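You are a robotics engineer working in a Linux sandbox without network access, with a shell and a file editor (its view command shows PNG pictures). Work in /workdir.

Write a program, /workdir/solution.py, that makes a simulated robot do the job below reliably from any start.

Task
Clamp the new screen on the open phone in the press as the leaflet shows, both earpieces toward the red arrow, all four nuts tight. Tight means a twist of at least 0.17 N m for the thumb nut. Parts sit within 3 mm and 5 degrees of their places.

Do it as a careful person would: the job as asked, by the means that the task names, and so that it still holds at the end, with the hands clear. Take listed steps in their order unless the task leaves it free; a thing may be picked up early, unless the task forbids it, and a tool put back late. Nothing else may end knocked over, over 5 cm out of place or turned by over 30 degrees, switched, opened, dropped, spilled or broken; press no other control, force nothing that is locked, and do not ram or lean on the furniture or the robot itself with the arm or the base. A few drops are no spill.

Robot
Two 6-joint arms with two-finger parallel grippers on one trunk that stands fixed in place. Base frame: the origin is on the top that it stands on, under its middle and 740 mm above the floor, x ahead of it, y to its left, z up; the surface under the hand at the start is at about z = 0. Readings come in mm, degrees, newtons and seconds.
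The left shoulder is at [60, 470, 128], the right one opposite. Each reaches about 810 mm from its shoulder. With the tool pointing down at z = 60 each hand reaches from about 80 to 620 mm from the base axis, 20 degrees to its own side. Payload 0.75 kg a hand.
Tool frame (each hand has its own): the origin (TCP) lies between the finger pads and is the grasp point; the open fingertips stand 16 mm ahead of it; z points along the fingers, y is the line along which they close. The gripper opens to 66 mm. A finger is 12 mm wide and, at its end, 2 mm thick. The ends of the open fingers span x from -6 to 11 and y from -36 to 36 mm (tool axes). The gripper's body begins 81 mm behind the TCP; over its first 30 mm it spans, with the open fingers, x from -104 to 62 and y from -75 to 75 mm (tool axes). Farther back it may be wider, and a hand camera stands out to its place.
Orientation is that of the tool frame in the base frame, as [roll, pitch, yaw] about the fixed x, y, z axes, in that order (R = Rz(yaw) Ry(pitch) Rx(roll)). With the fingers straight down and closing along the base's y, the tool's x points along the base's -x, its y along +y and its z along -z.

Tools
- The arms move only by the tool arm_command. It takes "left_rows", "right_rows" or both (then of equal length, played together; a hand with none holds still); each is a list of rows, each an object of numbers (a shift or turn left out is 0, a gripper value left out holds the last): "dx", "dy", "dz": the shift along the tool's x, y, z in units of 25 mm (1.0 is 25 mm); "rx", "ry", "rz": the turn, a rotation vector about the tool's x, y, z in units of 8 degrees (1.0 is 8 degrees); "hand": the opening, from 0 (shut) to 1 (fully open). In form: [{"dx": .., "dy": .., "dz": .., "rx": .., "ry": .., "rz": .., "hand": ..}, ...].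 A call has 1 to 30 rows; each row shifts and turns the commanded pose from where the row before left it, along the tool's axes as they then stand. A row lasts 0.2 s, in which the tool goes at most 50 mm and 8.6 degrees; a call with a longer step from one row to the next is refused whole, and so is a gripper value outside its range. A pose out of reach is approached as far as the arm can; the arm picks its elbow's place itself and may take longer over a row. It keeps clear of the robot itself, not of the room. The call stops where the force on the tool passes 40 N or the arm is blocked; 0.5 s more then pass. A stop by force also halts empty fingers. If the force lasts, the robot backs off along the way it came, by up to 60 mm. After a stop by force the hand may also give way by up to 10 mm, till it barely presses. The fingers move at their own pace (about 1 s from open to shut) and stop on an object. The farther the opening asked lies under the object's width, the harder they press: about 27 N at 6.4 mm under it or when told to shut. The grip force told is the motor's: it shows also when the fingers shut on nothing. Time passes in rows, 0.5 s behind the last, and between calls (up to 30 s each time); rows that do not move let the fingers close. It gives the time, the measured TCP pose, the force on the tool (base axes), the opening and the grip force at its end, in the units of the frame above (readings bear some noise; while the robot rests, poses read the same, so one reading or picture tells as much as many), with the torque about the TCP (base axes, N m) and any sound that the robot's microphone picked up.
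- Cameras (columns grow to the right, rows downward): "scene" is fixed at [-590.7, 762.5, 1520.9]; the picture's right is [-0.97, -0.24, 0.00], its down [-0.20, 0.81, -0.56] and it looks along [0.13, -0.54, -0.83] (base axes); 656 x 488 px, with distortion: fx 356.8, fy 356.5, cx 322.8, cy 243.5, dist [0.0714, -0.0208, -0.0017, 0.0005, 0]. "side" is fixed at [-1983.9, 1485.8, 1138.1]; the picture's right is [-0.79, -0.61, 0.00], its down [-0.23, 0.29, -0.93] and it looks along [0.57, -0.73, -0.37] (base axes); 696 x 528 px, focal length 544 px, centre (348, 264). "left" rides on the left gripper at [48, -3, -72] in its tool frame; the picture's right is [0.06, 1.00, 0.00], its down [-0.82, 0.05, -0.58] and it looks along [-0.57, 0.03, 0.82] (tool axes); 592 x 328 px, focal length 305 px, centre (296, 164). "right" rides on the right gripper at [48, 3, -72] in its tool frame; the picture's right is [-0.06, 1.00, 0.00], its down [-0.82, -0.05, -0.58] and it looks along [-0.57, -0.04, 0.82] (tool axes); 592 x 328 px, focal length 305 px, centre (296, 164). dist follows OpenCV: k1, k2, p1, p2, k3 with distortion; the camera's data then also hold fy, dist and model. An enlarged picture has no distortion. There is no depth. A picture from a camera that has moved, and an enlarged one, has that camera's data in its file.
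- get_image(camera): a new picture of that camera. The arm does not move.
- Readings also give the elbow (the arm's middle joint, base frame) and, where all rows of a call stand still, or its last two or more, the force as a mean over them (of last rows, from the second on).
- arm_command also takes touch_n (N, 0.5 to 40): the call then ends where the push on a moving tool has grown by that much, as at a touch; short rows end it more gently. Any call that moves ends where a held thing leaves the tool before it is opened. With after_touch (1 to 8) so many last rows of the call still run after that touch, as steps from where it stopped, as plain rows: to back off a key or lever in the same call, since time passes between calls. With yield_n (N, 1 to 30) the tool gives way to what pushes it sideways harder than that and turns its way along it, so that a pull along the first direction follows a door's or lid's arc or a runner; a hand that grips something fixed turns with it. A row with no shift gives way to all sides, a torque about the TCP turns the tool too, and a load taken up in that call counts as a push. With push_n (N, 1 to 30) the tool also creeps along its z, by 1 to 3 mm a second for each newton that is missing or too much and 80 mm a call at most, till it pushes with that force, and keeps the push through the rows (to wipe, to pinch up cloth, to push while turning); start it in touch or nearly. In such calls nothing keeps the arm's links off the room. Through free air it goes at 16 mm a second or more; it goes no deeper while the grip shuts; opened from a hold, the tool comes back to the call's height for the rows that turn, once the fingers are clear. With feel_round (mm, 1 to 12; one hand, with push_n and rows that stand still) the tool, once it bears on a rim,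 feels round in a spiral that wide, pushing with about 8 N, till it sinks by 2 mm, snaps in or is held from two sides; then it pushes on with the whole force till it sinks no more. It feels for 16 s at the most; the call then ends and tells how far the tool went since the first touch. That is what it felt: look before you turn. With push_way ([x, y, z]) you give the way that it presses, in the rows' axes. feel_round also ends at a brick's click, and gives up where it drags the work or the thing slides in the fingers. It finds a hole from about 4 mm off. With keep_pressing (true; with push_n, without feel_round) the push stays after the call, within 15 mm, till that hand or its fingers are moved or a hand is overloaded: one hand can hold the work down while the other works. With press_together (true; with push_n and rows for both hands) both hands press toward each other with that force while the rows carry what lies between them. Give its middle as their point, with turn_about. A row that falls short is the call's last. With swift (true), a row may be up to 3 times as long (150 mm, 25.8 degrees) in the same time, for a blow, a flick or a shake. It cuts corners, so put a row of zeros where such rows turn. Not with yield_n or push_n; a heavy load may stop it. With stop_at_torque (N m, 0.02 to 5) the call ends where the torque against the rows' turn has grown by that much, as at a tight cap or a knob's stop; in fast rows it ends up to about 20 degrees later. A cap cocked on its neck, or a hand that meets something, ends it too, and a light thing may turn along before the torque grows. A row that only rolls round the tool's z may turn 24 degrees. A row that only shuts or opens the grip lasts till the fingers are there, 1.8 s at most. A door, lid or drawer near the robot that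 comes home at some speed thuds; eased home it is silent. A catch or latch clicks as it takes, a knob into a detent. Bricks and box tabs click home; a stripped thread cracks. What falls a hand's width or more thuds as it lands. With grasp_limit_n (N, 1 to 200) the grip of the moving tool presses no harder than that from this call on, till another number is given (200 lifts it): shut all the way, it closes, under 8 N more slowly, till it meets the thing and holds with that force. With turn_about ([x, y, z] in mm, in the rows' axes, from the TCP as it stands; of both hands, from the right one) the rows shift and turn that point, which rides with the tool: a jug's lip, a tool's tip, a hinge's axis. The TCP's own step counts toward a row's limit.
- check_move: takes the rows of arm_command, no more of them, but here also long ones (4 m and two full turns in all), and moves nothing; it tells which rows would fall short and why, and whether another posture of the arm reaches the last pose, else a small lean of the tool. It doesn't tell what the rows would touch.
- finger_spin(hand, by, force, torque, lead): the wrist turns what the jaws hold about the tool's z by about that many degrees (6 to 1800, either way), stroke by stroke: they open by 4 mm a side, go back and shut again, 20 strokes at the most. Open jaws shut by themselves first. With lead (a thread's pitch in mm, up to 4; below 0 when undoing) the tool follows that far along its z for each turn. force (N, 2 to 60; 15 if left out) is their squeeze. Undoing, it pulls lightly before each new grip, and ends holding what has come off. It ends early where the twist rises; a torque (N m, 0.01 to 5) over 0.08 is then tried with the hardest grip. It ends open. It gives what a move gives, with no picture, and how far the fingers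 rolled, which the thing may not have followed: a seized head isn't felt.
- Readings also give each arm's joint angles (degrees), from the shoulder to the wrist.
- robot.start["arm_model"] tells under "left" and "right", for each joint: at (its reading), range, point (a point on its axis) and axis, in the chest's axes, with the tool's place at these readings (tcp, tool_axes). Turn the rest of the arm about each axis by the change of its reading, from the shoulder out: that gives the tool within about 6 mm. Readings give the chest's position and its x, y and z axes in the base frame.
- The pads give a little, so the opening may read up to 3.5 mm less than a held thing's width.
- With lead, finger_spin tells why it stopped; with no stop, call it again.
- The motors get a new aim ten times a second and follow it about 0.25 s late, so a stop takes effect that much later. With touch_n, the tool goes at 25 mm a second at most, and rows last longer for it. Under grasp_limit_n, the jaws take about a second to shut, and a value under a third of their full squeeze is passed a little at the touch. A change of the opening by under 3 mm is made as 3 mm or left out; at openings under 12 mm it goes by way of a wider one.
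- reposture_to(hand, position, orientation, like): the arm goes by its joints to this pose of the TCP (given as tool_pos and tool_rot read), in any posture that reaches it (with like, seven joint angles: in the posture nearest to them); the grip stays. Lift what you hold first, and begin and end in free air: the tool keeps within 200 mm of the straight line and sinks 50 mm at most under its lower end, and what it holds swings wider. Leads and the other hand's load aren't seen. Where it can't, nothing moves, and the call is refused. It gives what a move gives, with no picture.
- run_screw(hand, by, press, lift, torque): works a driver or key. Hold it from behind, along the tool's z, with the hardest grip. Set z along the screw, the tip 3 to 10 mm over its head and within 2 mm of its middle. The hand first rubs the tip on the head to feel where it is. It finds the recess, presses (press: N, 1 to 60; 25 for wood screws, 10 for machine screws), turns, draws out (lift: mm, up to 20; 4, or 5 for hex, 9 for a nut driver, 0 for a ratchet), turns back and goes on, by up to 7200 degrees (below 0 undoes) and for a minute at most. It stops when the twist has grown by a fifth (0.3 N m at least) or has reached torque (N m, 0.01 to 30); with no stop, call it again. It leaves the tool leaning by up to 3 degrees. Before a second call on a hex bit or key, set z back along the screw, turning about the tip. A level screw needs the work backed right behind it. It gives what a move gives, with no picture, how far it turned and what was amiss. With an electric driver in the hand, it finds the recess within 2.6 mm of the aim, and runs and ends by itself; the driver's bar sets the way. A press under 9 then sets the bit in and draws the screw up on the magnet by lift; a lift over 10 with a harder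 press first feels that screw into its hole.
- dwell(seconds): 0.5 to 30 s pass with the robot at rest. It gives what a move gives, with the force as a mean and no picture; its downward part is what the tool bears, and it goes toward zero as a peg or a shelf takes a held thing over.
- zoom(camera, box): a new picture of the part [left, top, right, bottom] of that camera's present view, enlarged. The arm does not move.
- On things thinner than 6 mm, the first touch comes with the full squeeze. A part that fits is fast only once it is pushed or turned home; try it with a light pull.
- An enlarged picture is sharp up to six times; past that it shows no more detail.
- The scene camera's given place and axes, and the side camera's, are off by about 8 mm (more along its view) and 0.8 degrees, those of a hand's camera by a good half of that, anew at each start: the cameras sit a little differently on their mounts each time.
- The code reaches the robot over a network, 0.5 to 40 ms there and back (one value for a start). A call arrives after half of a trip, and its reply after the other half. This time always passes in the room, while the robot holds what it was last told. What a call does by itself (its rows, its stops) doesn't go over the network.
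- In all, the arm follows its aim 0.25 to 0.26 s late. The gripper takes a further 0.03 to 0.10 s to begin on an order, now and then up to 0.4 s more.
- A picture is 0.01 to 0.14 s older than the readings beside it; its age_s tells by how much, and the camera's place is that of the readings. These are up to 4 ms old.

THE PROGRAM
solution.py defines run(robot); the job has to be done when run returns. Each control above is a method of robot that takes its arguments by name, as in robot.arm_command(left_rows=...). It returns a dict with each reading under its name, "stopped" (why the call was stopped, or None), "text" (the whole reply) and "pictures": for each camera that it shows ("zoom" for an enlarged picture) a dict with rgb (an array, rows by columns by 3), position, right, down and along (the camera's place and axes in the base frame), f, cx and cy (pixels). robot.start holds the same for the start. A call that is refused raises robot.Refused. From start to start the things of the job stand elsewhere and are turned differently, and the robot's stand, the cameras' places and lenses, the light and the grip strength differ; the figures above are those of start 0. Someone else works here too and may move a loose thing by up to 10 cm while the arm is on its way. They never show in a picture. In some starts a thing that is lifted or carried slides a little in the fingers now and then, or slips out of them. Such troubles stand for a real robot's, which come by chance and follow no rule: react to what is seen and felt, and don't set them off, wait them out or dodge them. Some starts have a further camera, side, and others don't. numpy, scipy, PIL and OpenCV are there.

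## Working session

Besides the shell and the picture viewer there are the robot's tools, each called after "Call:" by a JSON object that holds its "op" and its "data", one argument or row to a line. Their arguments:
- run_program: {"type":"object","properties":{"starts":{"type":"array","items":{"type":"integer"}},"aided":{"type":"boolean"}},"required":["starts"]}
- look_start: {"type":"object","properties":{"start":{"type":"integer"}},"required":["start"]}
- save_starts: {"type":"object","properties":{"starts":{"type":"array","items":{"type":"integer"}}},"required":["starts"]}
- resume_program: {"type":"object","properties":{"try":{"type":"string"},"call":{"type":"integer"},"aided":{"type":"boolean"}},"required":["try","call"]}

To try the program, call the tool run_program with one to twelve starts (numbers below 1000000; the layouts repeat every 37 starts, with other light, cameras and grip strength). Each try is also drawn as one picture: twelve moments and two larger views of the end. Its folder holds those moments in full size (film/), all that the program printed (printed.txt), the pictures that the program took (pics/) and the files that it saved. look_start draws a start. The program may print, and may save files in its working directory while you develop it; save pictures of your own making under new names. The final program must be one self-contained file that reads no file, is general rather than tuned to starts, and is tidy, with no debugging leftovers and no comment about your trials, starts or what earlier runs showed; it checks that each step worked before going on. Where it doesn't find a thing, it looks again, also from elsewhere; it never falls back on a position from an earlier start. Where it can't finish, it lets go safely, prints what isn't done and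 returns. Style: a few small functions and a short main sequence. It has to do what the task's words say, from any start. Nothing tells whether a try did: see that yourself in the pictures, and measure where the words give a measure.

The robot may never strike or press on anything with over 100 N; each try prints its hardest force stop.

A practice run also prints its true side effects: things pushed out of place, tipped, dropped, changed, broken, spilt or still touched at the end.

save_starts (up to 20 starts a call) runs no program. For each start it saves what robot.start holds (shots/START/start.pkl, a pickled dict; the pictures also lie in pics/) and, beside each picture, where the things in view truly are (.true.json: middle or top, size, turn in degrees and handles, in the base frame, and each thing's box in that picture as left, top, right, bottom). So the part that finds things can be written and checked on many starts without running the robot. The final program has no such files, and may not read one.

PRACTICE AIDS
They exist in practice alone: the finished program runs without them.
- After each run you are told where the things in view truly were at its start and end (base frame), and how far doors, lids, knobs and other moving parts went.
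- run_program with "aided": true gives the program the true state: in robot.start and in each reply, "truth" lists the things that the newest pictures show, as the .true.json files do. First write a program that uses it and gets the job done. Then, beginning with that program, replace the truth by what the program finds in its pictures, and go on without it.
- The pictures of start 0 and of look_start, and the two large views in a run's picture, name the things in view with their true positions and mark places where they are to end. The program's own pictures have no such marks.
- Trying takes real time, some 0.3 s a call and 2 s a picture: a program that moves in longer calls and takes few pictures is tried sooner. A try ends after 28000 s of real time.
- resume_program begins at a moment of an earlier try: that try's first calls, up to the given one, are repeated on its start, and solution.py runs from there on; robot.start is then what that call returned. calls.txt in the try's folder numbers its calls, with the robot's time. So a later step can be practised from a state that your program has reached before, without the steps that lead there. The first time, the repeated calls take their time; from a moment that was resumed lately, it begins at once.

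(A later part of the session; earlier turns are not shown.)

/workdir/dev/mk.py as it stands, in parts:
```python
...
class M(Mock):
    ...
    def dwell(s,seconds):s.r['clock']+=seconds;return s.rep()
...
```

```bash
cd /workdir/dev; cat src/16_parts.py src/30_arm.py src/75_nuts.py
```

```text
def prism(rim, height):
    """The outline of a convex prism under a rim."""
    up = np.eye(12)[8]
    return lambda eye: np.vstack([rim[facing(rim, eye) != (eye[2] > 0)] + up,
                                  lowered(rim[facing(rim, eye) != (eye[2] < -height)], height) - up])


def flanks(eye, radius, top, bottom, count, tint):
    """The two lines along which a cylinder's wall turns out of sight."""
    angle = np.degrees(np.arctan2(eye[1], eye[0]) + np.arccos(min(radius / norm(eye[:2]), 1)) * np.array([1, -1]))
    return np.vstack([line(radius * out + top * UP, radius * out + bottom * UP, count, out, tint)
                      for out in about(2, angle)[:, :, 0]])


def placed(shape, frame):
    """A shape as it stands in another frame."""
    def there(eye):
        points, tangents, outward, tints = np.split(shape(apply(inv(frame), eye)), 4, 1)
        return edges(apply(frame, points), tangents @ frame[:3, :3].T, outward @ frame[:3, :3].T, tints)
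    return there


def patch(left, right, near, far, tint, pitch=4):
    """A rectangle printed on a top face."""
    return oblong(right - left, far - near, .5, pitch, tint) + np.r_[(left + right) / 2, (near + far) / 2, np.zeros(10)]


def face(*parts):
    """A shape that looks the same from everywhere above it."""
    rows = np.vstack(parts)
    return lambda eye: rows


def slab_shape(tint, width=57.4, marks=()):
    return face(oblong(121.5, width, 7, 3, tint), *marks)


PHONE_MARKS = [lowered(mark, -.2) for mark in (patch(-43.6, 22.9, -22.5, 8.3, -DARK),
                                               patch(48.7, 53.9, -10.2, 10.2, -DARK, 2),
                                               patch(-57.4, 57.4, -25.7, 25.7, DARK))]
SCREEN_MARKS = [patch(-54.5, 44.1, -25.5, 25.5, DARK, 3), patch(49.8, 53.4, -10.3, 10.3, DARK, 2)]
BAR_TOP = face(oblong(89.6, 17.6, 2, 2, YELLOW), *[arc((x, 0, 0), 4, 14, DARK) for x in (32.8, -32.8)])
NUT_CORNERS = 12.54 * about(2, np.arange(12) * 30)[:, :, 0]
NUT_HEAD_HEIGHT = 10.4
NUT_RIM = np.vstack([line(NUT_CORNERS[i - 1], NUT_CORNERS[i], 4, tint=DARK) for i in range(12)])
NUT_HEAD = prism(NUT_RIM, NUT_HEAD_HEIGHT)
NUT_BORE, NUT_COLLAR = arc((0, 0, 0), 3.33, 16), arc((0, 0, -14), 7, 24)
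PIN_FLAT = arc((0, 0, 0), 3.62, 16)


def nut_shape(eye):
    parts = [NUT_HEAD(eye)]
    slope = (eye[2] + 7) / norm(eye)
    if slope > .3:
        parts.append(NUT_BORE)
    if slope < -.3:
        parts += [NUT_COLLAR, lowered(NUT_BORE, 14)]
    if abs(slope) < .6:
        parts.append(flanks(eye, 12.3, 0, -NUT_HEAD_HEIGHT, 6, DARK))
    if abs(slope) <= .3:
        parts += [NUT_COLLAR[facing(NUT_COLLAR, eye) != (slope < 0)], flanks(eye, 7, -11.5, -14, 2, ANY)]
    return np.vstack(parts)


def pin_shape(length):
    """A pin that shows this far down from its top."""
    body = prism(arc((0, 0, 0), 5, 24), length - 2.2)
    return lambda eye: np.vstack([lowered(body(eye + 2.2 * UP), 2.2), PIN_FLAT,
                                  flanks(eye, 5, -2.2, -length, 14, ANY)])


LEAFLET_FOOT = face(line((-210, 0, 0), (210, 0, 0), 28, tint=-DARK),
                    line((210, 0, 0), (210, 30, 0), 12, tint=-DARK), line((-210, 30, 0), (-210, 0, 0), 12, tint=-DARK))


# ---------------------------------------------------------------- moving an arm

DOWN = pose(turn=(0, 180, 0))
FULL_OPENING = 66
TRAVEL_ELBOW, WORK_ELBOW = 45, 35  # least bends: in a straighter arm, the joints' friction reads as a collision
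DESCENT = np.array([1, 1, 1, 1, -1, 1])  # the side from which each joint runs up to an exact pose
RUN_UP = DESCENT * [.45, .6, .6, .6, .6, .8]
FINEST_SCALE = 4.5  # pixels per mm


def tool_pose(readings, side):
    turn = Rotation.from_euler('xyz', readings[side + '_tool_rot'], degrees=True)
    return pose(readings[side + '_tool_pos'], turn.as_rotvec(degrees=True))


def camera_pose(picture):
    turn = Rotation.from_matrix(np.transpose([picture['right'], picture['down'], picture['along']]))
    return pose(picture['position'], turn.as_rotvec(degrees=True))


def rows_through(frames):
    steps = [twist(inv(a) @ b) / [25, 25, 25, 8, 8, 8] for a, b in zip(frames, frames[1:])]
    return [dict(zip(('dx', 'dy', 'dz', 'rx', 'ry', 'rz'), step.tolist())) for step in steps]


class Arm:
    """One arm.  Poses are true ones; q (measured) and aim (commanded) are the motors' angles."""

    def __init__(self, robot, side):
        start = robot.start
        self.robot, self.side = robot, side
        self.links = Linkage(start['arm_model'][side], np.array(start['chest position']))
        self.stated_mount = inv(tool_pose(start, side)) @ camera_pose(start['pictures'][side])
        self.mount, self.offsets, self.base = self.stated_mount, np.zeros(6), np.eye(4)
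        self.read(start)
        self.aim = self.q
        self.bias = np.zeros(6)  # what the aim needs on top of sag and friction, as learned on the way
        self.shift = np.zeros(3)  # what the aim needs to bring a flat part between the pins, likewise
        self.verdicts = {}  # of keeps_clear
        self.stops = []  # the poses that the arm was stopped on its way to
        self.load = self.hold = None  # the thing in the hand, and its pose in the tool's frame

    def read(self, reply):
        self.reply = reply
        self.q = self.links.inverse(tool_pose(reply, self.side))
        self.opening = reply[self.side + '_opening']

    def heed(self, reply):
        """Take in the reply to a move; False if the move was cut short."""
        self.read(reply)
        if reply['stopped']:
            self.aim = self.q
            log('STOP', reply['stopped'][:90], self.tool[:3, 3], self.q.round(), reply['clock'])
            if self.load and 'left the tool' in reply['stopped']:
                raise Trouble('the %s slipped out of the fingers' % self.load.kind.name)
        odd(self, reply)
        return not reply['stopped'] and 'short' not in reply['text']

    def tool_at(self, q):
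        return self.base @ self.links.forward(q + self.offsets)

    def joints_for(self, tool):
        return self.links.inverse(inv(self.base) @ tool) - self.offsets

    @property
    def tool(self):
        return self.tool_at(self.q)

    def reaches(self, tool, elbow=TRAVEL_ELBOW):
        q = self.joints_for(tool)
        low, high = self.links.limits
        straight = np.minimum(q[..., 2], q[..., 2] + self.offsets[2]) < elbow
        past_trunk = (tool[..., 0, 3] < 125) & (tool[..., 1, 3] * np.sign(self.links.shoulder[1]) < -30)
        easy_wrist = (q[..., 4] > 15) & (abs(q[..., 3]) < 80)
        return ((q > low + 8) & (q < high - 8)).all(-1) & easy_wrist & ~straight & ~past_trunk

    def stopped_near(self, tools):
        """How often the arm was stopped on its way to about these poses."""
        gaps = tools[..., None, :3, :] - np.reshape(self.stops, (-1, 4, 4))[:, :3]
        return ((norm(gaps[..., 3], axis=-1) < 70) & (norm(gaps[..., :3], axis=(-2, -1)) < .5)).sum(-1)

    def keeps_clear(self, tool):
        """Whether the robot lets the hand come down to a pose, with some room to its own base."""
        inward = (self.links.shoulder - tool[:3, 3]) * [1, 1, 0]
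        key = tuple((twist(tool) / 6).round())
        if norm(inward) < 230 and key not in self.verdicts:
            goal = pose(4 * unit(inward)) @ tool
            aims = np.vstack([np.linspace(self.aim, self.joints_for(raised(goal, 40)), 5), self.joints_for(goal)])
            reply = self.robot.check_move(**{self.side + '_rows': rows_through(self.links.forward(aims))})
            self.verdicts[key] = not re.search(r'short: row (\d, )*[45]', reply['text'])
        return self.verdicts.get(key, True)

    def aim_for(self, q, way):
        """The aim that brings the joints to q against their sag and friction, going this way."""
        lever = (2 * self.links.upper * np.sin(np.radians(q[1] + self.links.crank))
                 + 1.3 * self.links.fore * np.sin(np.radians(q[1] + q[2])))
        sag = np.array([0, -.1 - .00175 * lever, -.28, 0, -.1, .1])
        play = np.array([.14, .62 + .00085 * abs(lever), .5, .17, .22, .25])
        return q + sag + way * play

    def jump(self, aim):
        """Set the aim outright.  Over a short way this lands more exactly than rows do."""
        goal = self.links.forward(aim)
        turn = Rotation.from_matrix(goal[:3, :3]).as_euler('xyz', degrees=True)
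        try:
            reply = self.robot.reposture_to(hand=self.side, position=goal[:3, 3].tolist(), orientation=turn.tolist(),
                                            like=list(self.reply[self.side + '_joint angles']))
        except self.robot.Refused:
            log('JUMP REFUSED')
            reply = self.robot.arm_command(**{self.side + '_rows': self.rows([aim])[:30]})
        self.aim = aim
        self.heed(reply)

    def sync(self):
        """Stay, and make the aim known again after a call that moved it."""
        self.aim = self.q
        self.jump(self.aim_for(self.q, 0))

    def rows(self, aims):
        """The rows that lead through these aims."""
        fine = [self.aim]
        for aim in aims:
            step = twist(inv(self.links.forward(fine[-1])) @ self.links.forward(aim))
            fine += list(np.linspace(fine[-1], aim, 2 + int(max(norm(step[:3]) / 46, norm(step[3:]) / 8.2)))[1:])
        self.aim = fine[-1]
        return rows_through(self.links.forward(np.array(fine)))

    def play(self, rows, **limits):
        """False if the robot stopped on the way."""
        for first in range(0, len(rows), 30):
            if not self.heed(self.robot.arm_command(**{self.side + '_rows': rows[first:first + 30]}, **limits)):
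                if not self.reply['stopped']: log('SHORT', tail(self.reply))
                self.sync()
                return False
        return True

    def roll(self, degrees, **limits):
        """Turn the last joint alone; False if the robot stopped on the way."""
        count = 1 + int(abs(degrees) / 23.9)
        self.aim = self.aim + degrees * np.eye(6)[5]
        return self.play([dict(rz=float(degrees) / count / 8)] * count, **limits)

    def follow(self, path, opening=None):
        """Take the joints through a list of angles; False if the robot stopped on the way."""
        aims, before, way = [], self.q, np.zeros(6)
        for q in path:
            way = np.where(abs(q - before) > .04, np.sign(q - before), way)
            aims.append(self.aim_for(q, way))
            before = q
        rows = self.rows(aims)
        if opening is not None:
            rows[0]['hand'] = min(opening / FULL_OPENING, 1)
        return self.play(rows)

    def rest(self):
        """Let the arm come to rest where it is, with no joint on the point of slipping."""
        self.follow([self.q])

    def set_fingers(self, opening):
        self.rest()
        self.play([dict(hand=min(opening / FULL_OPENING, 1))])

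    def leaned(self, tool, elbow=TRAVEL_ELBOW):
        """The pose, leaned outward as far as the arm needs to reach it."""
        axis = np.cross(unit((tool[:3, 3] - self.links.shoulder) * [1, 1, 0]), UP)
        options = np.array([pose(turn=axis * lean) @ tool for lean in range(31)])
        options[:, :3, 3] = tool[:3, 3]
        return options[self.reaches(options, elbow).argmax()]

    def course(self, start, goal, pace=40):
        """The joints' angles from pose to pose, by pace mm a row, never lower than the straight way."""
        first, last = self.joints_for(start), self.joints_for(goal)
        count = 1 + int(max(norm(goal[:3, 3] - start[:3, 3]) / pace, abs(last - first).max() / 16))
        frames = self.tool_at(np.linspace(first, last, count + 1)[1:])
        line = np.linspace(start[:3, 3], goal[:3, 3], count + 1)[1:]
        if apart(start, goal) < 80:
            frames[:, :3, 3] = line
        else:
            frames[:, 2, 3] = np.maximum(frames[:, 2, 3], line[:, 2])
        return list(self.joints_for(frames))

    def glide(self, goal, pace=40, opening=None):
        return self.follow(self.course(self.tool, goal, pace), opening)

    def rise(self, height, pace=3):
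        return self.glide(raised(self.tool, height), pace)

    def step(self, tool):
        """Make one exact move down to a pose; returns how far each joint is from there."""
        q = self.joints_for(tool)
        way = np.sign(q - self.q) * (abs(q - self.q) > .05)
        self.jump(self.aim_for(q, way) + self.bias * (way == DESCENT))
        self.read(self.robot.dwell(seconds=.5))
        return q - self.q

    def learn(self, lag):
        self.bias = np.clip(self.bias + lag, -.7, .7)

    def hover(self, goal, within, point=np.zeros(3)):
        """Come down on a pose in free air, until a point of the tool meets its place."""
        for attempt in range(7):
            self.jump(self.aim_for(self.joints_for(goal) - RUN_UP, -DESCENT))
            lag = self.step(goal)
            miss = apply(goal, point) - apply(self.tool, point)
            log('   hover', miss, 'lag', lag, 'bias', self.bias)
            if norm(miss[:2]) < within * (1 + attempt / 5) and abs(miss[2]) < 1.2:
                return
            self.learn(lag * (.5 if attempt else .9))
        if norm(miss[:2]) > 3 or abs(miss[2]) > 7:
            raise Trouble('the %s hand does not get to its place' % self.side)

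    def sink(self, goal, stride=7):
        """Go straight down to a pose in steps; False if something is in the way."""
        height = self.tool[2, 3] - goal[2, 3]
        for left in np.linspace(height, 0, 2 + int(abs(height) / stride))[1:]:
            lag = self.step(raised(goal, left))
            short = self.tool[2, 3] - goal[2, 3] - left
            log('   sink', round(left, 1), (raised(goal, left) - self.tool)[:3, 3], self.reply[self.side + '_contact_force'])
            if short > 5:
                return False
            if short < 2.2:
                self.learn(lag * [0, .3, .3, 0, .3, 0])
        if short > 2.2:
            self.step(raised(goal, -2.5))
        return self.tool[2, 3] - goal[2, 3] < 2.2

    def picture(self):
        self.rest()
        return View(self, self.robot.get_image(camera=self.side)['pictures'][self.side])

    def close_up(self, points):
        """An enlarged picture that shows these points."""
        self.rest()
        whole = View(self, self.robot.start['pictures'][self.side])
        pixels = np.clip(whole.project(points), 0, whole.size)
        half = whole.size / 2 * np.clip((np.ptp(pixels, axis=0) / whole.size).max(), 1 / 4, 1)
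        middle = np.clip((pixels.min(0) + pixels.max(0)) / 2, half, whole.size - half)
        box = [int(round(edge)) for edge in np.r_[middle - half, middle + half]]
        picture = self.robot.zoom(camera=self.side, box=box)['pictures']['zoom']
        return View(self, picture, FINEST_SCALE * norm(points.mean(0) - whole.pose[:3, 3]) / picture['f'])


# ---------------------------------------------------------------- turning the nuts
# The pose of a nut on its stud is reckoned from its turns, with x along a pair of the flats that the fingers hold.
# Twists are as the wrist reads them (N m), with the 0.06 or so of its own friction.

THREAD_PITCH, NUT_OPENING, ACROSS_FLATS = 1, 42, 22.2
FLATS = np.array([flat(yaw=yaw) for yaw in range(0, 360, 45)])
NUT_SET, NUT_NEAR, NUT_HOME = 11.4, 5.9, 5.2  # a nut's top above its stud's: set on, just clear of the bar, and tight
STROKE, WIND_UP, HAND_STIFFNESS = 90, 6, .045  # degrees of a slow stroke; how far the fingers give, and N m per degree
SNUG = .13  # the rise in twist that ends a fast stroke
ROUNDS = [(.2, 1), (.2, 1), (.27, 7), (.34, 7)]  # the twist and the most strokes in the rounds that share out the load
TIGHT = .38  # the final twist
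PROOFS = [.23, .23, .22, .22, .21, .2, .19, .18]  # the least twist to ease a nut that passes as tight, round by round


def height_of(bench, nut):
    return nut.pose[2, 3] - nearest_of(bench.studs, nut.pose)[2, 3]


def roll_range(bench, arm, nut):
    """Between which angles the last joint can roll, from where it is, with the hand above a nut."""
    low, high = arm.links.limits[:, 5] + [14, -10]
    q = arm.joints_for(raised(arm.tool, nut.pose[2, 3] + 6 - arm.tool[2, 3]))
    points, tall = hand_points(NUT_OPENING), bench.tall()
    blocked = [roll for roll in np.arange(low, high, 10)
               if clearance(apply(arm.tool_at(np.r_[q[:5], roll]), points), tall) < 5]
    return (max([low] + [roll + 10 for roll in blocked if roll < q[5]]),
            min([high] + [roll - 10 for roll in blocked if roll >= q[5]]))


def turn_nut(bench, arm, nut, degrees, **limits):
    """False if the twist stopped the turn."""
    before = arm.q[5]
    free = arm.roll(degrees, **limits)
    turned = arm.q[5] - before
    nut.pose = nut.pose @ flat(z=-min(THREAD_PITCH * turned / 360, height_of(bench, nut) - NUT_HOME), yaw=-turned)
    nut.total = getattr(nut, 'total', 0) + turned  #D
    if limits: log('   turn %.0f' % turned, free, 'q6 %.0f' % arm.q[5], 'tq', arm.reply[arm.side + '_ft_torque'][2], 'op', arm.opening, (inv(nut.pose) @ arm.tool @ flat(z=6.4))[:3, 3].round(1), arm.reply[arm.side + '_contact_force'], arm.reply['clock'])
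    return free


def twist_after(bench, arm, nut, degrees):
    turn_nut(bench, arm, nut, degrees)
    TRACE.append(arm.reply[arm.side + '_ft_torque'][2])  #D
    return arm.reply[arm.side + '_ft_torque'][2]


def regrip(arm, nut, low):
    """Open the fingers, roll them back as far as low and shut them on two flats of the nut."""
    for _ in range(4):
        tools = nut.pose @ FLATS @ grip_of(NUT, 0, NUT.bite)
        rolls = arm.joints_for(tools)[:, 5]
        first = np.where(rolls > low, rolls, np.inf).argmin()
        if abs(arm.opening - NUT_OPENING) > 3:
            arm.set_fingers(NUT_OPENING)
        arm.roll(rolls[first] - arm.q[5])
        arm.hover(tools[first], 1.1)
        arm.set_fingers(0)
        log('  regrip', arm.opening, 'q6 %.0f' % arm.q[5])
        nut.seated = abs(arm.opening - NUT.size[1]) < 4.5
        if not nut.seated:
            raise Trouble('the fingers do not find a nut on its stud')
        if arm.opening < ACROSS_FLATS + .8:
            return
        nut.pose = nut.pose @ flat(yaw=17)


def take_hold(arm, nut, low, high):
    """Grip a nut with room for a slow stroke, rolling no farther than that needs."""
    regrip(arm, nut, max(low + 15, min(arm.q[5] - 25, high - STROKE - 45)))


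def reach_for(bench, nut):
    """Take a hand above a nut on its stud; returns the arm and the angles between which it can roll."""
    move = bench.plan(nut, nut.pose[None], 4, bench.arms, True)
    if not move:
        raise Trouble('a nut is out of reach')
    log('SCREW', move.arm.side, nut.pose[:3, 3].round(1), move.arm.reply['clock'])
    bench.travel(move.arm, move.arm.leaned(raised(nut.pose @ move.grip, 20)), NUT_OPENING)
    return move.arm, *roll_range(bench, move.arm, nut)


def check_nut(bench, arm, nut):
    """Let go of a nut and see that it is on its stud; False if not at the height reckoned, which is then corrected."""
    let_go(arm)
    reckoned = nut.pose
    nut.seated = refit(bench, nut, [arm.close_up(nut.points(10))], 2, 1.5) and apart(nut.pose, reckoned) < 4
    if not nut.seated:
        raise Trouble('a nut is not on its stud')
    error = nut.pose[2, 3] - reckoned[2, 3]
    log('  nut', (nut.pose - reckoned)[:3, 3], 'reckoned %.2f' % (reckoned - nearest_of(bench.studs, nut.pose))[2, 3])
    nut.pose = reckoned if abs(error) < 1.6 else raised(reckoned, error)
    return abs(error) < 1.6


def start_nut(bench, arm, place):
    """Turn the nut that the hand has set on a stud into the thread."""
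    nut, arm.load = arm.load, None
    nut.pose, nut.seated = place @ flat(yaw=yaw_of(inv(place) @ arm.tool)), True
    turn_nut(bench, arm, nut, roll_range(bench, arm, nut)[1] - arm.q[5], stop_at_torque=SNUG)
    check_nut(bench, arm, nut)


def spin(bench, nut, *amounts):
    """Spin a nut by each of these angles in turn (below zero: up), or until it is snug."""
    arm, low, high = reach_for(bench, nut)
    for left in amounts:
        for _ in range(20):
            regrip(arm, nut, np.clip(-left / 2 - 22, low, high - 50))
            stroke = np.clip(left, low - arm.q[5], high - arm.q[5])
            left -= stroke
            if not turn_nut(bench, arm, nut, stroke, stop_at_torque=SNUG if stroke > 0 else 1) or abs(left) < 15:
                break
    check_nut(bench, arm, nut)


def bear_down(bench, arm, nut, limit, end):
    """Turn the held nut on in small steps until the twist reads this much; False if the hand rolls up to end first."""
    opening, torque = arm.opening, 0
    for _ in range(40):
        torque = twist_after(bench, arm, nut, np.clip((limit + .08 - torque) / HAND_STIFFNESS, 4, 9))
        stalled = torque > limit or torque > .3 and arm.opening > opening + .6
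        if stalled or arm.q[5] > end - 4:
            break
    log('TQ', 'ABCD'[[s is nearest_of(bench.studs, nut.pose) for s in bench.studs].index(True)], '%.0f' % nut.total, '|', *TRACE, '| op', opening, arm.opening, stalled, limit, arm.reply['clock']); TRACE.clear()
    nut.pose = nut.pose @ flat(yaw=min(torque / HAND_STIFFNESS, WIND_UP))
    return stalled


def tighten(bench, nut, limit, strokes):
    """Turn a nut on until the twist reads this much, in so many slow strokes at most."""
    arm, low, high = reach_for(bench, nut)
    for _ in range(strokes):
        take_hold(arm, nut, low, high)
        if bear_down(bench, arm, nut, limit, min(arm.q[5] + STROKE, high)):
            break
    let_go(arm)


def prove(bench, nut, enough):
    """Ease a nut to feel how hard it bears on its bar, and tighten it; True if it bore hard enough."""
    arm, low, high = reach_for(bench, nut)
    take_hold(arm, nut, low, high)
    start = arm.q[5]
    twist_after(bench, arm, nut, -5)
    bearing = -np.mean([twist_after(bench, arm, nut, -2.2) for _ in range(5)])
    stalled = bear_down(bench, arm, nut, TIGHT, min(start + STROKE, high))
    jammed = bearing < enough and arm.q[5] < start + 15
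    log('PROVE', 'ABCD'[[s is nearest_of(bench.studs, nut.pose) for s in bench.studs].index(True)], '%.2f' % bearing, 'turned %.0f' % (arm.q[5] - start), 'JAMMED' * bool(jammed), arm.reply['clock'])
    at_home = check_nut(bench, arm, nut)
    if jammed:  # a nut that binds before it bears goes deeper when it is run down afresh
        spin(bench, nut, -330, 220)
    if jammed or not stalled:
        tighten(bench, nut, TIGHT, 7)
    return at_home and bearing >= enough


def tighten_nuts(bench, nuts):
    """Go round the nuts once, as tightening one eases its neighbours; True if all four were found tight."""
    nuts = sorted(nuts, key=lambda nut: np.arctan2(*(nut.middle - bench.press[:3, 3])[:2]))
    log('ROUND', bench.round)
    if bench.round < len(ROUNDS):
        for nut in nuts:
            tighten(bench, nut, *ROUNDS[bench.round])
    elif all([prove(bench, nut, PROOFS[bench.round - len(ROUNDS)]) for nut in nuts]):
        return True
    bench.round += 1
    if bench.round == len(ROUNDS) + len(PROOFS):
        print('Not done: each nut was tightened, but they do not all stay tight.')
        return True
```

```bash
cd /workdir; ls runs/034_start80/film runs/034_start80/pics | head -40; ls runs/034_start80/pics | wc -l; awk '{t=$2; if (t>520 && t<600) print}' runs/034_start80/calls.txt | tr '\n' ';' | cut -c1-3000; cat shots/0/pics/*scene*.true.json 2>/dev/null | head -80
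```

```text
runs/034_start80/film:
00_0s.png
01_50s.png
02_143s.png
03_242s.png
04_370s.png
05_563s.png
06_858s.png
07_1056s.png
08_1299s.png
09_1597s.png
10_2176s.png
11_2490s.png

runs/034_start80/pics:
000_left.json
000_left.png
000_right.json
000_right.png
000_scene.json
000_scene.png
000_side.json
000_side.png
024_right.json
024_right.png
028_right.json
028_right.png
033_right.json
033_right.png
038_right.json
038_right.png
042_right.json
042_right.png
047_right.json
047_right.png
055_left.json
055_left.png
059_left.json
059_left.png
064_left.json
282
532 520.6 s reposture_to;533 521.7 s dwell;534 522.4 s reposture_to;535 523.4 s dwell;536 524.1 s arm_command;537 525.0 s arm_command;538 526.5 s arm_command;539 527.7 s arm_command;540 528.4 s arm_command;541 528.4 s zoom;542 529.1 s check_move;543 529.1 s check_move;544 529.1 s check_move;545 529.1 s check_move;546 529.2 s check_move;547 529.9 s arm_command;548 534.4 s arm_command;549 535.1 s arm_command;550 539.9 s arm_command;551 540.6 s arm_command;552 541.3 s arm_command;553 541.3 s zoom;554 543.1 s arm_command;555 543.8 s arm_command;556 545.3 s arm_command;557 546.0 s arm_command;558 546.0 s zoom;559 546.9 s reposture_to;560 547.6 s reposture_to;561 548.6 s dwell;562 549.4 s reposture_to;563 550.4 s dwell;564 551.1 s arm_command;565 552.7 s arm_command;566 554.2 s arm_command;567 555.9 s arm_command;568 557.4 s arm_command;569 558.3 s arm_command;570 559.0 s arm_command;571 559.0 s zoom;572 559.8 s reposture_to;573 560.5 s reposture_to;574 561.5 s dwell;575 562.3 s reposture_to;576 563.1 s reposture_to;577 564.1 s dwell;578 564.8 s reposture_to;579 565.8 s dwell;580 566.5 s reposture_to;581 567.6 s dwell;582 568.5 s arm_command;583 568.5 s zoom;584 569.2 s reposture_to;585 570.3 s dwell;586 571.0 s reposture_to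;587 572.0 s dwell;588 572.7 s reposture_to;589 573.8 s dwell;590 574.6 s arm_command;591 574.6 s zoom;592 575.3 s reposture_to;593 576.3 s dwell;594 577.0 s arm_command;595 578.0 s arm_command;596 579.5 s arm_command;597 580.6 s arm_command;598 581.3 s arm_command;599 581.3 s zoom;600 583.4 s arm_command;601 584.1 s arm_command;602 584.9 s arm_command;603 584.9 s zoom;604 586.1 s arm_command;605 587.0 s arm_command;606 588.5 s arm_command;607 589.5 s arm_command;608 589.5 s zoom;609 590.3 s reposture_to;610 591.0 s reposture_to;611 592.0 s dwell;612 592.8 s reposture_to;613 593.8 s dwell;614 594.5 s reposture_to;615 595.5 s dwell;616 596.2 s arm_command;617 597.1 s arm_command;618 598.9 s arm_command;
{"time_s": 0.0, "things": [{"name": "press bed", "centre": [273.0, 272.0, 18.0], "size": [122.0, 58.0, 8.0], "yaw": 0.0, "tilt": 0, "foot_top_z": [14.0, 22.0], "box": [150, 290, 179, 308]}, {"name": "open phone", "centre": [180.0, 164.0, 18.0], "size": [122.0, 58.0, 8.0], "yaw": -90.0, "tilt": 0, "foot_top_z": [14.0, 22.0], "box": [182, 270, 205, 295]}, {"name": "new screen", "centre": [258.0, 164.0, 15.0], "size": [122.0, 58.0, 3.0], "yaw": -90.0, "tilt": 0, "foot_top_z": [14.0, 17.0], "box": [167, 267, 190, 292]}, {"name": "press pad", "centre": [336.0, 164.0, 18.0], "size": [122.0, 58.0, 8.0], "yaw": -90.0, "tilt": 0, "foot_top_z": [14.0, 22.0], "box": [151, 263, 174, 288]}, {"name": "pressure plate", "centre": [246.0, -491.0, 4.0], "size": [122.0, 58.0, 8.0], "yaw": 142.0, "tilt": 0, "foot_top_z": [0.0, 8.0], "box": [223, 173, 243, 189]}, {"name": "guide pin", "centre": [348.0, -224.0, 26.0], "size": [10.0, 10.0, 44.0], "yaw": 90.0, "tilt": 0, "foot_top_z": [4.0, 48.0]}, {"name": "guide pin", "centre": [348.0, -262.0, 26.0], "size": [10.0, 10.0, 44.0], "yaw": 90.0, "tilt":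 0, "foot_top_z": [4.0, 48.0]}, {"name": "guide pin", "centre": [348.0, -300.0, 26.0], "size": [10.0, 10.0, 44.0], "yaw": 90.0, "tilt": 0, "foot_top_z": [4.0, 48.0]}, {"name": "guide pin", "centre": [348.0, -338.0, 26.0], "size": [10.0, 10.0, 44.0], "yaw": 90.0, "tilt": 0, "foot_top_z": [4.0, 48.0]}, {"name": "clamp bar", "centre": [95.0, -113.0, 5.0], "size": [18.0, 90.0, 10.0], "yaw": -93.0, "tilt": 0, "foot_top_z": [0.0, 10.0], "box": [225, 236, 240, 242]}, {"name": "clamp bar", "centre": [195.0, -362.0, 5.0], "size": [18.0, 90.0, 10.0], "yaw": -63.0, "tilt": 0, "foot_top_z": [0.0, 10.0], "box": [224, 196, 242, 202]}, {"name": "thumb nut", "centre": [339.0, -104.0, 7.0], "size": [25.0, 25.0, 14.0], "yaw": 98.0, "tilt": 0, "foot_top_z": [0.0, 14.0], "box": [185, 228, 191, 233]}, {"name": "thumb nut", "centre": [297.0, -463.0, 12.0], "size": [25.0, 25.0, 14.0], "yaw": -33.0, "tilt": 90, "foot_top_z": [-5.0, 28.0]}, {"name": "thumb nut", "centre": [413.0, -319.0, 7.0], "size": [25.0, 25.0, 14.0], "yaw": -62.0, "tilt": 0, "foot_top_z": [0.0, 14.0]}, {"name": "thumb nut", "centre": [393.0, -412.0, 7.0], "size": [25.0, 25.0, 14.0], "yaw": 10.0, "tilt": 0, "foot_top_z": [0.0, 14.0]}, {"name": "leaflet", "centre": [487.0, -56.0, 133.0], "size": [420.0, 193.0, 265.0], "yaw": -90.0, "tilt": 0, "foot_top_z": [0.0, 265.0], "box": [93, 164, 192, 273]}]}
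```

```bash
cd /workdir; grep -E "^DONE|^ROUND|^PICK" runs/034_start80/out.txt | tr '\n' ';'; echo; for t in 528.4 581.3; do grep " $t s" runs/034_start80/calls.txt; done; grep -n zoom runs/034_start80/calls.txt | awk '{printf "%s@%s ", $1,$2}' | cut -c1-2500; cat > solution.py <<'E'
def run(robot):
    robot.dwell(seconds=.5)
E
```

```text
PICK guide pin right 149.0;DONE guide pin 205.6;PICK guide pin right 205.6;DONE guide pin 245.5;PICK guide pin right 245.5;DONE guide pin 285.6;PICK guide pin right 285.6;DONE guide pin 326.3;PICK bed left 121.0;DONE bed 387.7;PICK phone left 387.7;DONE phone 440.8;PICK screen left 440.8;DONE screen 482.3;PICK pad left 482.3;DONE pad 528.4;PICK pressure plate right 332.8;DONE pressure plate 581.3;PICK clamp bar right 581.3;DONE clamp bar 621.1;PICK clamp bar right 621.1;DONE clamp bar 661.8;PICK thumb nut right 661.8;DONE thumb nut 698.2;PICK thumb nut right 702.8;DONE thumb nut 853.0;PICK thumb nut right 950.7;DONE thumb nut 995.0;PICK thumb nut right 1084.8;DONE thumb nut 1126.0;ROUND 0;ROUND 1;ROUND 2;ROUND 3;ROUND 4;ROUND 5;ROUND 6;ROUND 7;ROUND 8;
540 528.4 s arm_command
541 528.4 s zoom
598 581.3 s arm_command
599 581.3 s zoom
129:129@167.8 133:133@171.1 153:153@190.4 162:162@197.2 172:172@205.6 177:177@210.0 181:181@213.1 198:198@230.3 207:207@237.1 217:217@245.5 222:222@250.3 226:226@253.4 243:243@270.2 252:252@276.9 262:262@285.6 267:267@289.9 271:271@292.9 288:288@311.2 297:297@318.0 307:307@326.4 318:318@336.0 322:322@339.0 337:337@356.2 352:352@368.1 360:360@374.0 376:376@387.8 381:381@392.2 385:385@395.2 400:400@410.0 418:418@424.4 426:426@430.5 438:438@440.8 443:443@445.1 447:447@448.1 460:460@460.9 469:469@467.7 477:477@473.8 487:487@482.3 492:492@486.6 496:496@489.7 511:511@504.6 523:523@513.9 531:531@519.9 541:541@528.4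 553:553@541.3 558:558@546.0 571:571@559.0 583:583@568.5 591:591@574.6 599:599@581.3 603:603@584.9 608:608@589.5 623:623@604.1 632:632@610.9 644:644@621.1 678:678@625.6 687:687@629.7 702:702@644.6 711:711@651.4 723:723@661.9 727:727@666.0 732:732@669.8 747:747@684.2 754:754@689.2 763:763@698.3 848:848@805.5 859:859@820.8 864:864@825.0 879:879@839.1 886:886@844.1 895:895@853.0 972:972@950.7 998:998@955.1 1004:1004@959.0 1019:1019@974.3 1034:1034@986.2 1043:1043@995.0 1111:1111@1084.8 1120:1120@1089.7 1125:1125@1094.8 1140:1140@1111.8 1147:1147@1116.8 1156:1156@1126.1 1216:1216@1209.7 1807:1807@1749.6 1840:1840@1784.3 1918:1918@1854.3 1958:1958@1887.1 2002:2002@1926.6 2029:2029@1950.0 2060:2060@1974.2 2085:2085@1994.8 2113:2113@2017.3 2137:2137@2036.5 2159:2159@2054.5 2185:2185@2081.2 2218:2218@2117.3 2289:2289@2184.9 2343:2343@2230.2 2366:2366@2254.3 2392:2392@2274.8 2419:2419@2301.7 2455:2455@2340.4 2525:2525@2402.1 2548:2548@2420.4 2577:2577@2449.0 2604:2604@2477.7 
```

Call:
{"op": "resume_program", "data": {
  "try": "034_start80",
  "call": 541
}}

```text
start 80: the program ran to its end; ended at 529 s after 1 calls; force stops 0; side effects: none; picture: runs/035_start80/film.png
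truly, at the start (base frame, mm): press bed middle [258.0, 274.0, 18.0], turned 0.0 degrees; open phone middle [180.0, 164.0, 18.0], turned -90.0 degrees; new screen middle [258.0, 164.0, 15.0], turned -90.0 degrees; press pad middle [336.0, 164.0, 18.0], turned -90.0 degrees; pressure plate middle [185.0, -240.0, 4.0], turned 118.0 degrees; guide pin middle [348.0, -224.0, 26.0], turned 90.0 degrees; guide pin middle [348.0, -262.0, 26.0], turned 90.0 degrees; guide pin middle [348.0, -300.0, 26.0], turned 90.0 degrees; guide pin middle [348.0, -338.0, 26.0], turned 90.0 degrees; clamp bar middle [333.0, -37.0, 5.0], turned -42.0 degrees; clamp bar middle [182.0, -368.0, 5.0], turned 103.0 degrees; thumb nut middle [327.0, -440.0, 7.0], turned 105.0 degrees; thumb nut middle [363.0, -45.0, 7.0], turned -170.0 degrees; leaflet middle [487.0, -56.0, 133.0], turned -90.0 degrees
truly, at the end (base frame, mm): press bed middle [218.0, -56.0, 22.0], turned -90.0 degrees; open phone middle [218.0, -57.0, 30.0], turned -90.0 degrees; new screen middle [217.0, -57.0, 35.0], turned -90.0 degrees; press pad middle [218.0, -57.0, 41.0], turned -90.0 degrees; pressure plate middle [185.0, -240.0, 4.0], turned 118.0 degrees; guide pin middle [232.0, -123.0, 28.0], turned 120.0 degrees; guide pin middle [203.0, -123.0, 28.0], turned 149.0 degrees; clamp bar middle [333.0, -37.0, 5.0], turned -42.0 degrees; clamp bar middle [182.0, -368.0, 5.0], turned 103.0 degrees; thumb nut middle [327.0, -440.0, 7.0], turned 105.0 degrees; thumb nut middle [363.0, -45.0, 7.0], turned -170.0 degrees; leaflet middle [487.0, -56.0, 133.0], turned -90.0 degrees
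```

```bash
cd /workdir; cp dev/final.py solution.py; ls runs/034_start80/pics/*.png | xargs -n1 basename | tr '\n' ' '; python3 - <<'E'
import cv2,glob,numpy as np
fs=sorted(glob.glob('runs/034_start80/pics/*zoom*.png'),key=lambda f:int(f.split('/')[-1].split('_')[0]))
print(len(fs), cv2.imread(fs[0]).shape)
E
```

```text
000_left.png 000_right.png 000_scene.png 000_side.png 024_right.png 028_right.png 033_right.png 038_right.png 042_right.png 047_right.png 055_left.png 059_left.png 064_left.png 068_left.png 073_left.png 077_left.png 084_left.png 087_left.png 091_left.png 094_left.png 098_left.png 101_left.png 1025_zoom.png 1052_zoom.png 1058_zoom.png 105_left.png 1073_zoom.png 1088_zoom.png 108_left.png 1097_zoom.png 111_left.png 1167_zoom.png 1176_zoom.png 1181_zoom.png 118_right.png 1197_zoom.png 1204_zoom.png 1213_zoom.png 122_right.png 125_right.png 1274_zoom.png 128_right.png 132_right.png 135_right.png 139_right.png 142_right.png 145_right.png 150_zoom.png 154_zoom.png 176_zoom.png 186_zoom.png 1872_zoom.png 1906_zoom.png 197_zoom.png 1984_zoom.png 2025_zoom.png 202_zoom.png 2069_zoom.png 206_zoom.png 2096_zoom.png 2128_zoom.png 2153_zoom.png 2181_zoom.png 2205_zoom.png 2227_zoom.png 2254_zoom.png 225_zoom.png 2287_zoom.png 234_zoom.png 2359_zoom.png 2413_zoom.png 2436_zoom.png 245_zoom.png 2462_zoom.png 2490_zoom.png 250_zoom.png 2526_zoom.png 254_zoom.png 2596_zoom.png 2620_zoom.png 2649_zoom.png 2676_zoom.png 273_zoom.png 282_zoom.png 293_zoom.png 298_zoom.png 302_zoom.png 320_zoom.png 330_zoom.png 340_zoom.png 352_zoom.png 356_zoom.png 372_zoom.png 387_zoom.png 396_zoom.png 412_zoom.png 418_zoom.png 422_zoom.png 437_zoom.png 456_zoom.png 464_zoom.png 477_zoom.png 482_zoom.png 486_zoom.png 500_zoom.png 509_zoom.png 517_zoom.png 528_zoom.png 533_zoom.png 537_zoom.png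 552_zoom.png 565_zoom.png 573_zoom.png 583_zoom.png 596_zoom.png 601_zoom.png 614_zoom.png 627_zoom.png 635_zoom.png 643_zoom.png 647_zoom.png 652_zoom.png 668_zoom.png 677_zoom.png 689_zoom.png 724_zoom.png 733_zoom.png 748_zoom.png 757_zoom.png 770_zoom.png 774_zoom.png 779_zoom.png 794_zoom.png 801_zoom.png 811_zoom.png 898_zoom.png 910_zoom.png 915_zoom.png 930_zoom.png 937_zoom.png 946_zoom.png 107 (328, 592, 3)
```

View /workdir/runs/034_start80/film.png

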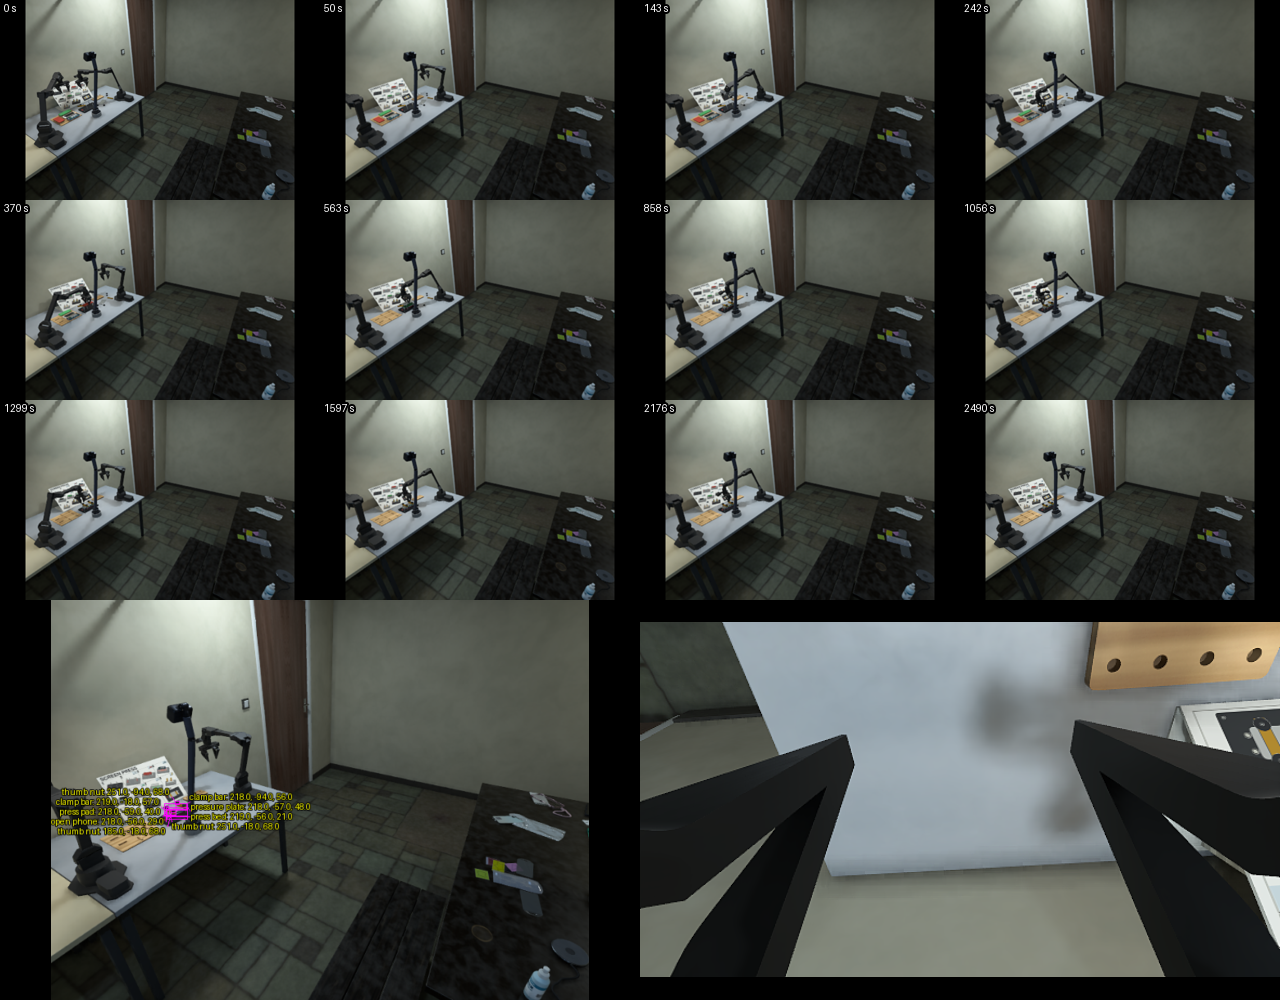

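```bash
cd /workdir; python3 - <<'E'
import cv2,glob,numpy as np
fs=sorted(glob.glob('runs/034_start80/pics/*zoom*.png'),key=lambda f:int(f.split('/')[-1].split('_')[0]))
def mont(ns,name,cols=3):
    ims=[]
    for n in ns:
        im=cv2.imread('runs/034_start80/pics/%d_zoom.png'%n)
        im=(255*(im/255.)**.75).astype(np.uint8)
        cv2.putText(im,str(n),(5,20),0,.7,(0,0,255),2); ims.append(im)
    while len(ims)%cols: ims.append(ims[0]*0)
    cv2.imwrite(name,np.vstack([np.hstack(ims[i:i+cols]) for i in range(0,len(ims),cols)]))
mont([583,627,635,643,677,689,757,770,811,898,946,1097],'/tmp/m1.png')
mont([1213,1274,1872,1906,1984,2025,2069,2096,2596,2620,2649,2676],'/tmp/m2.png')
E
```

```text
(no output)
```

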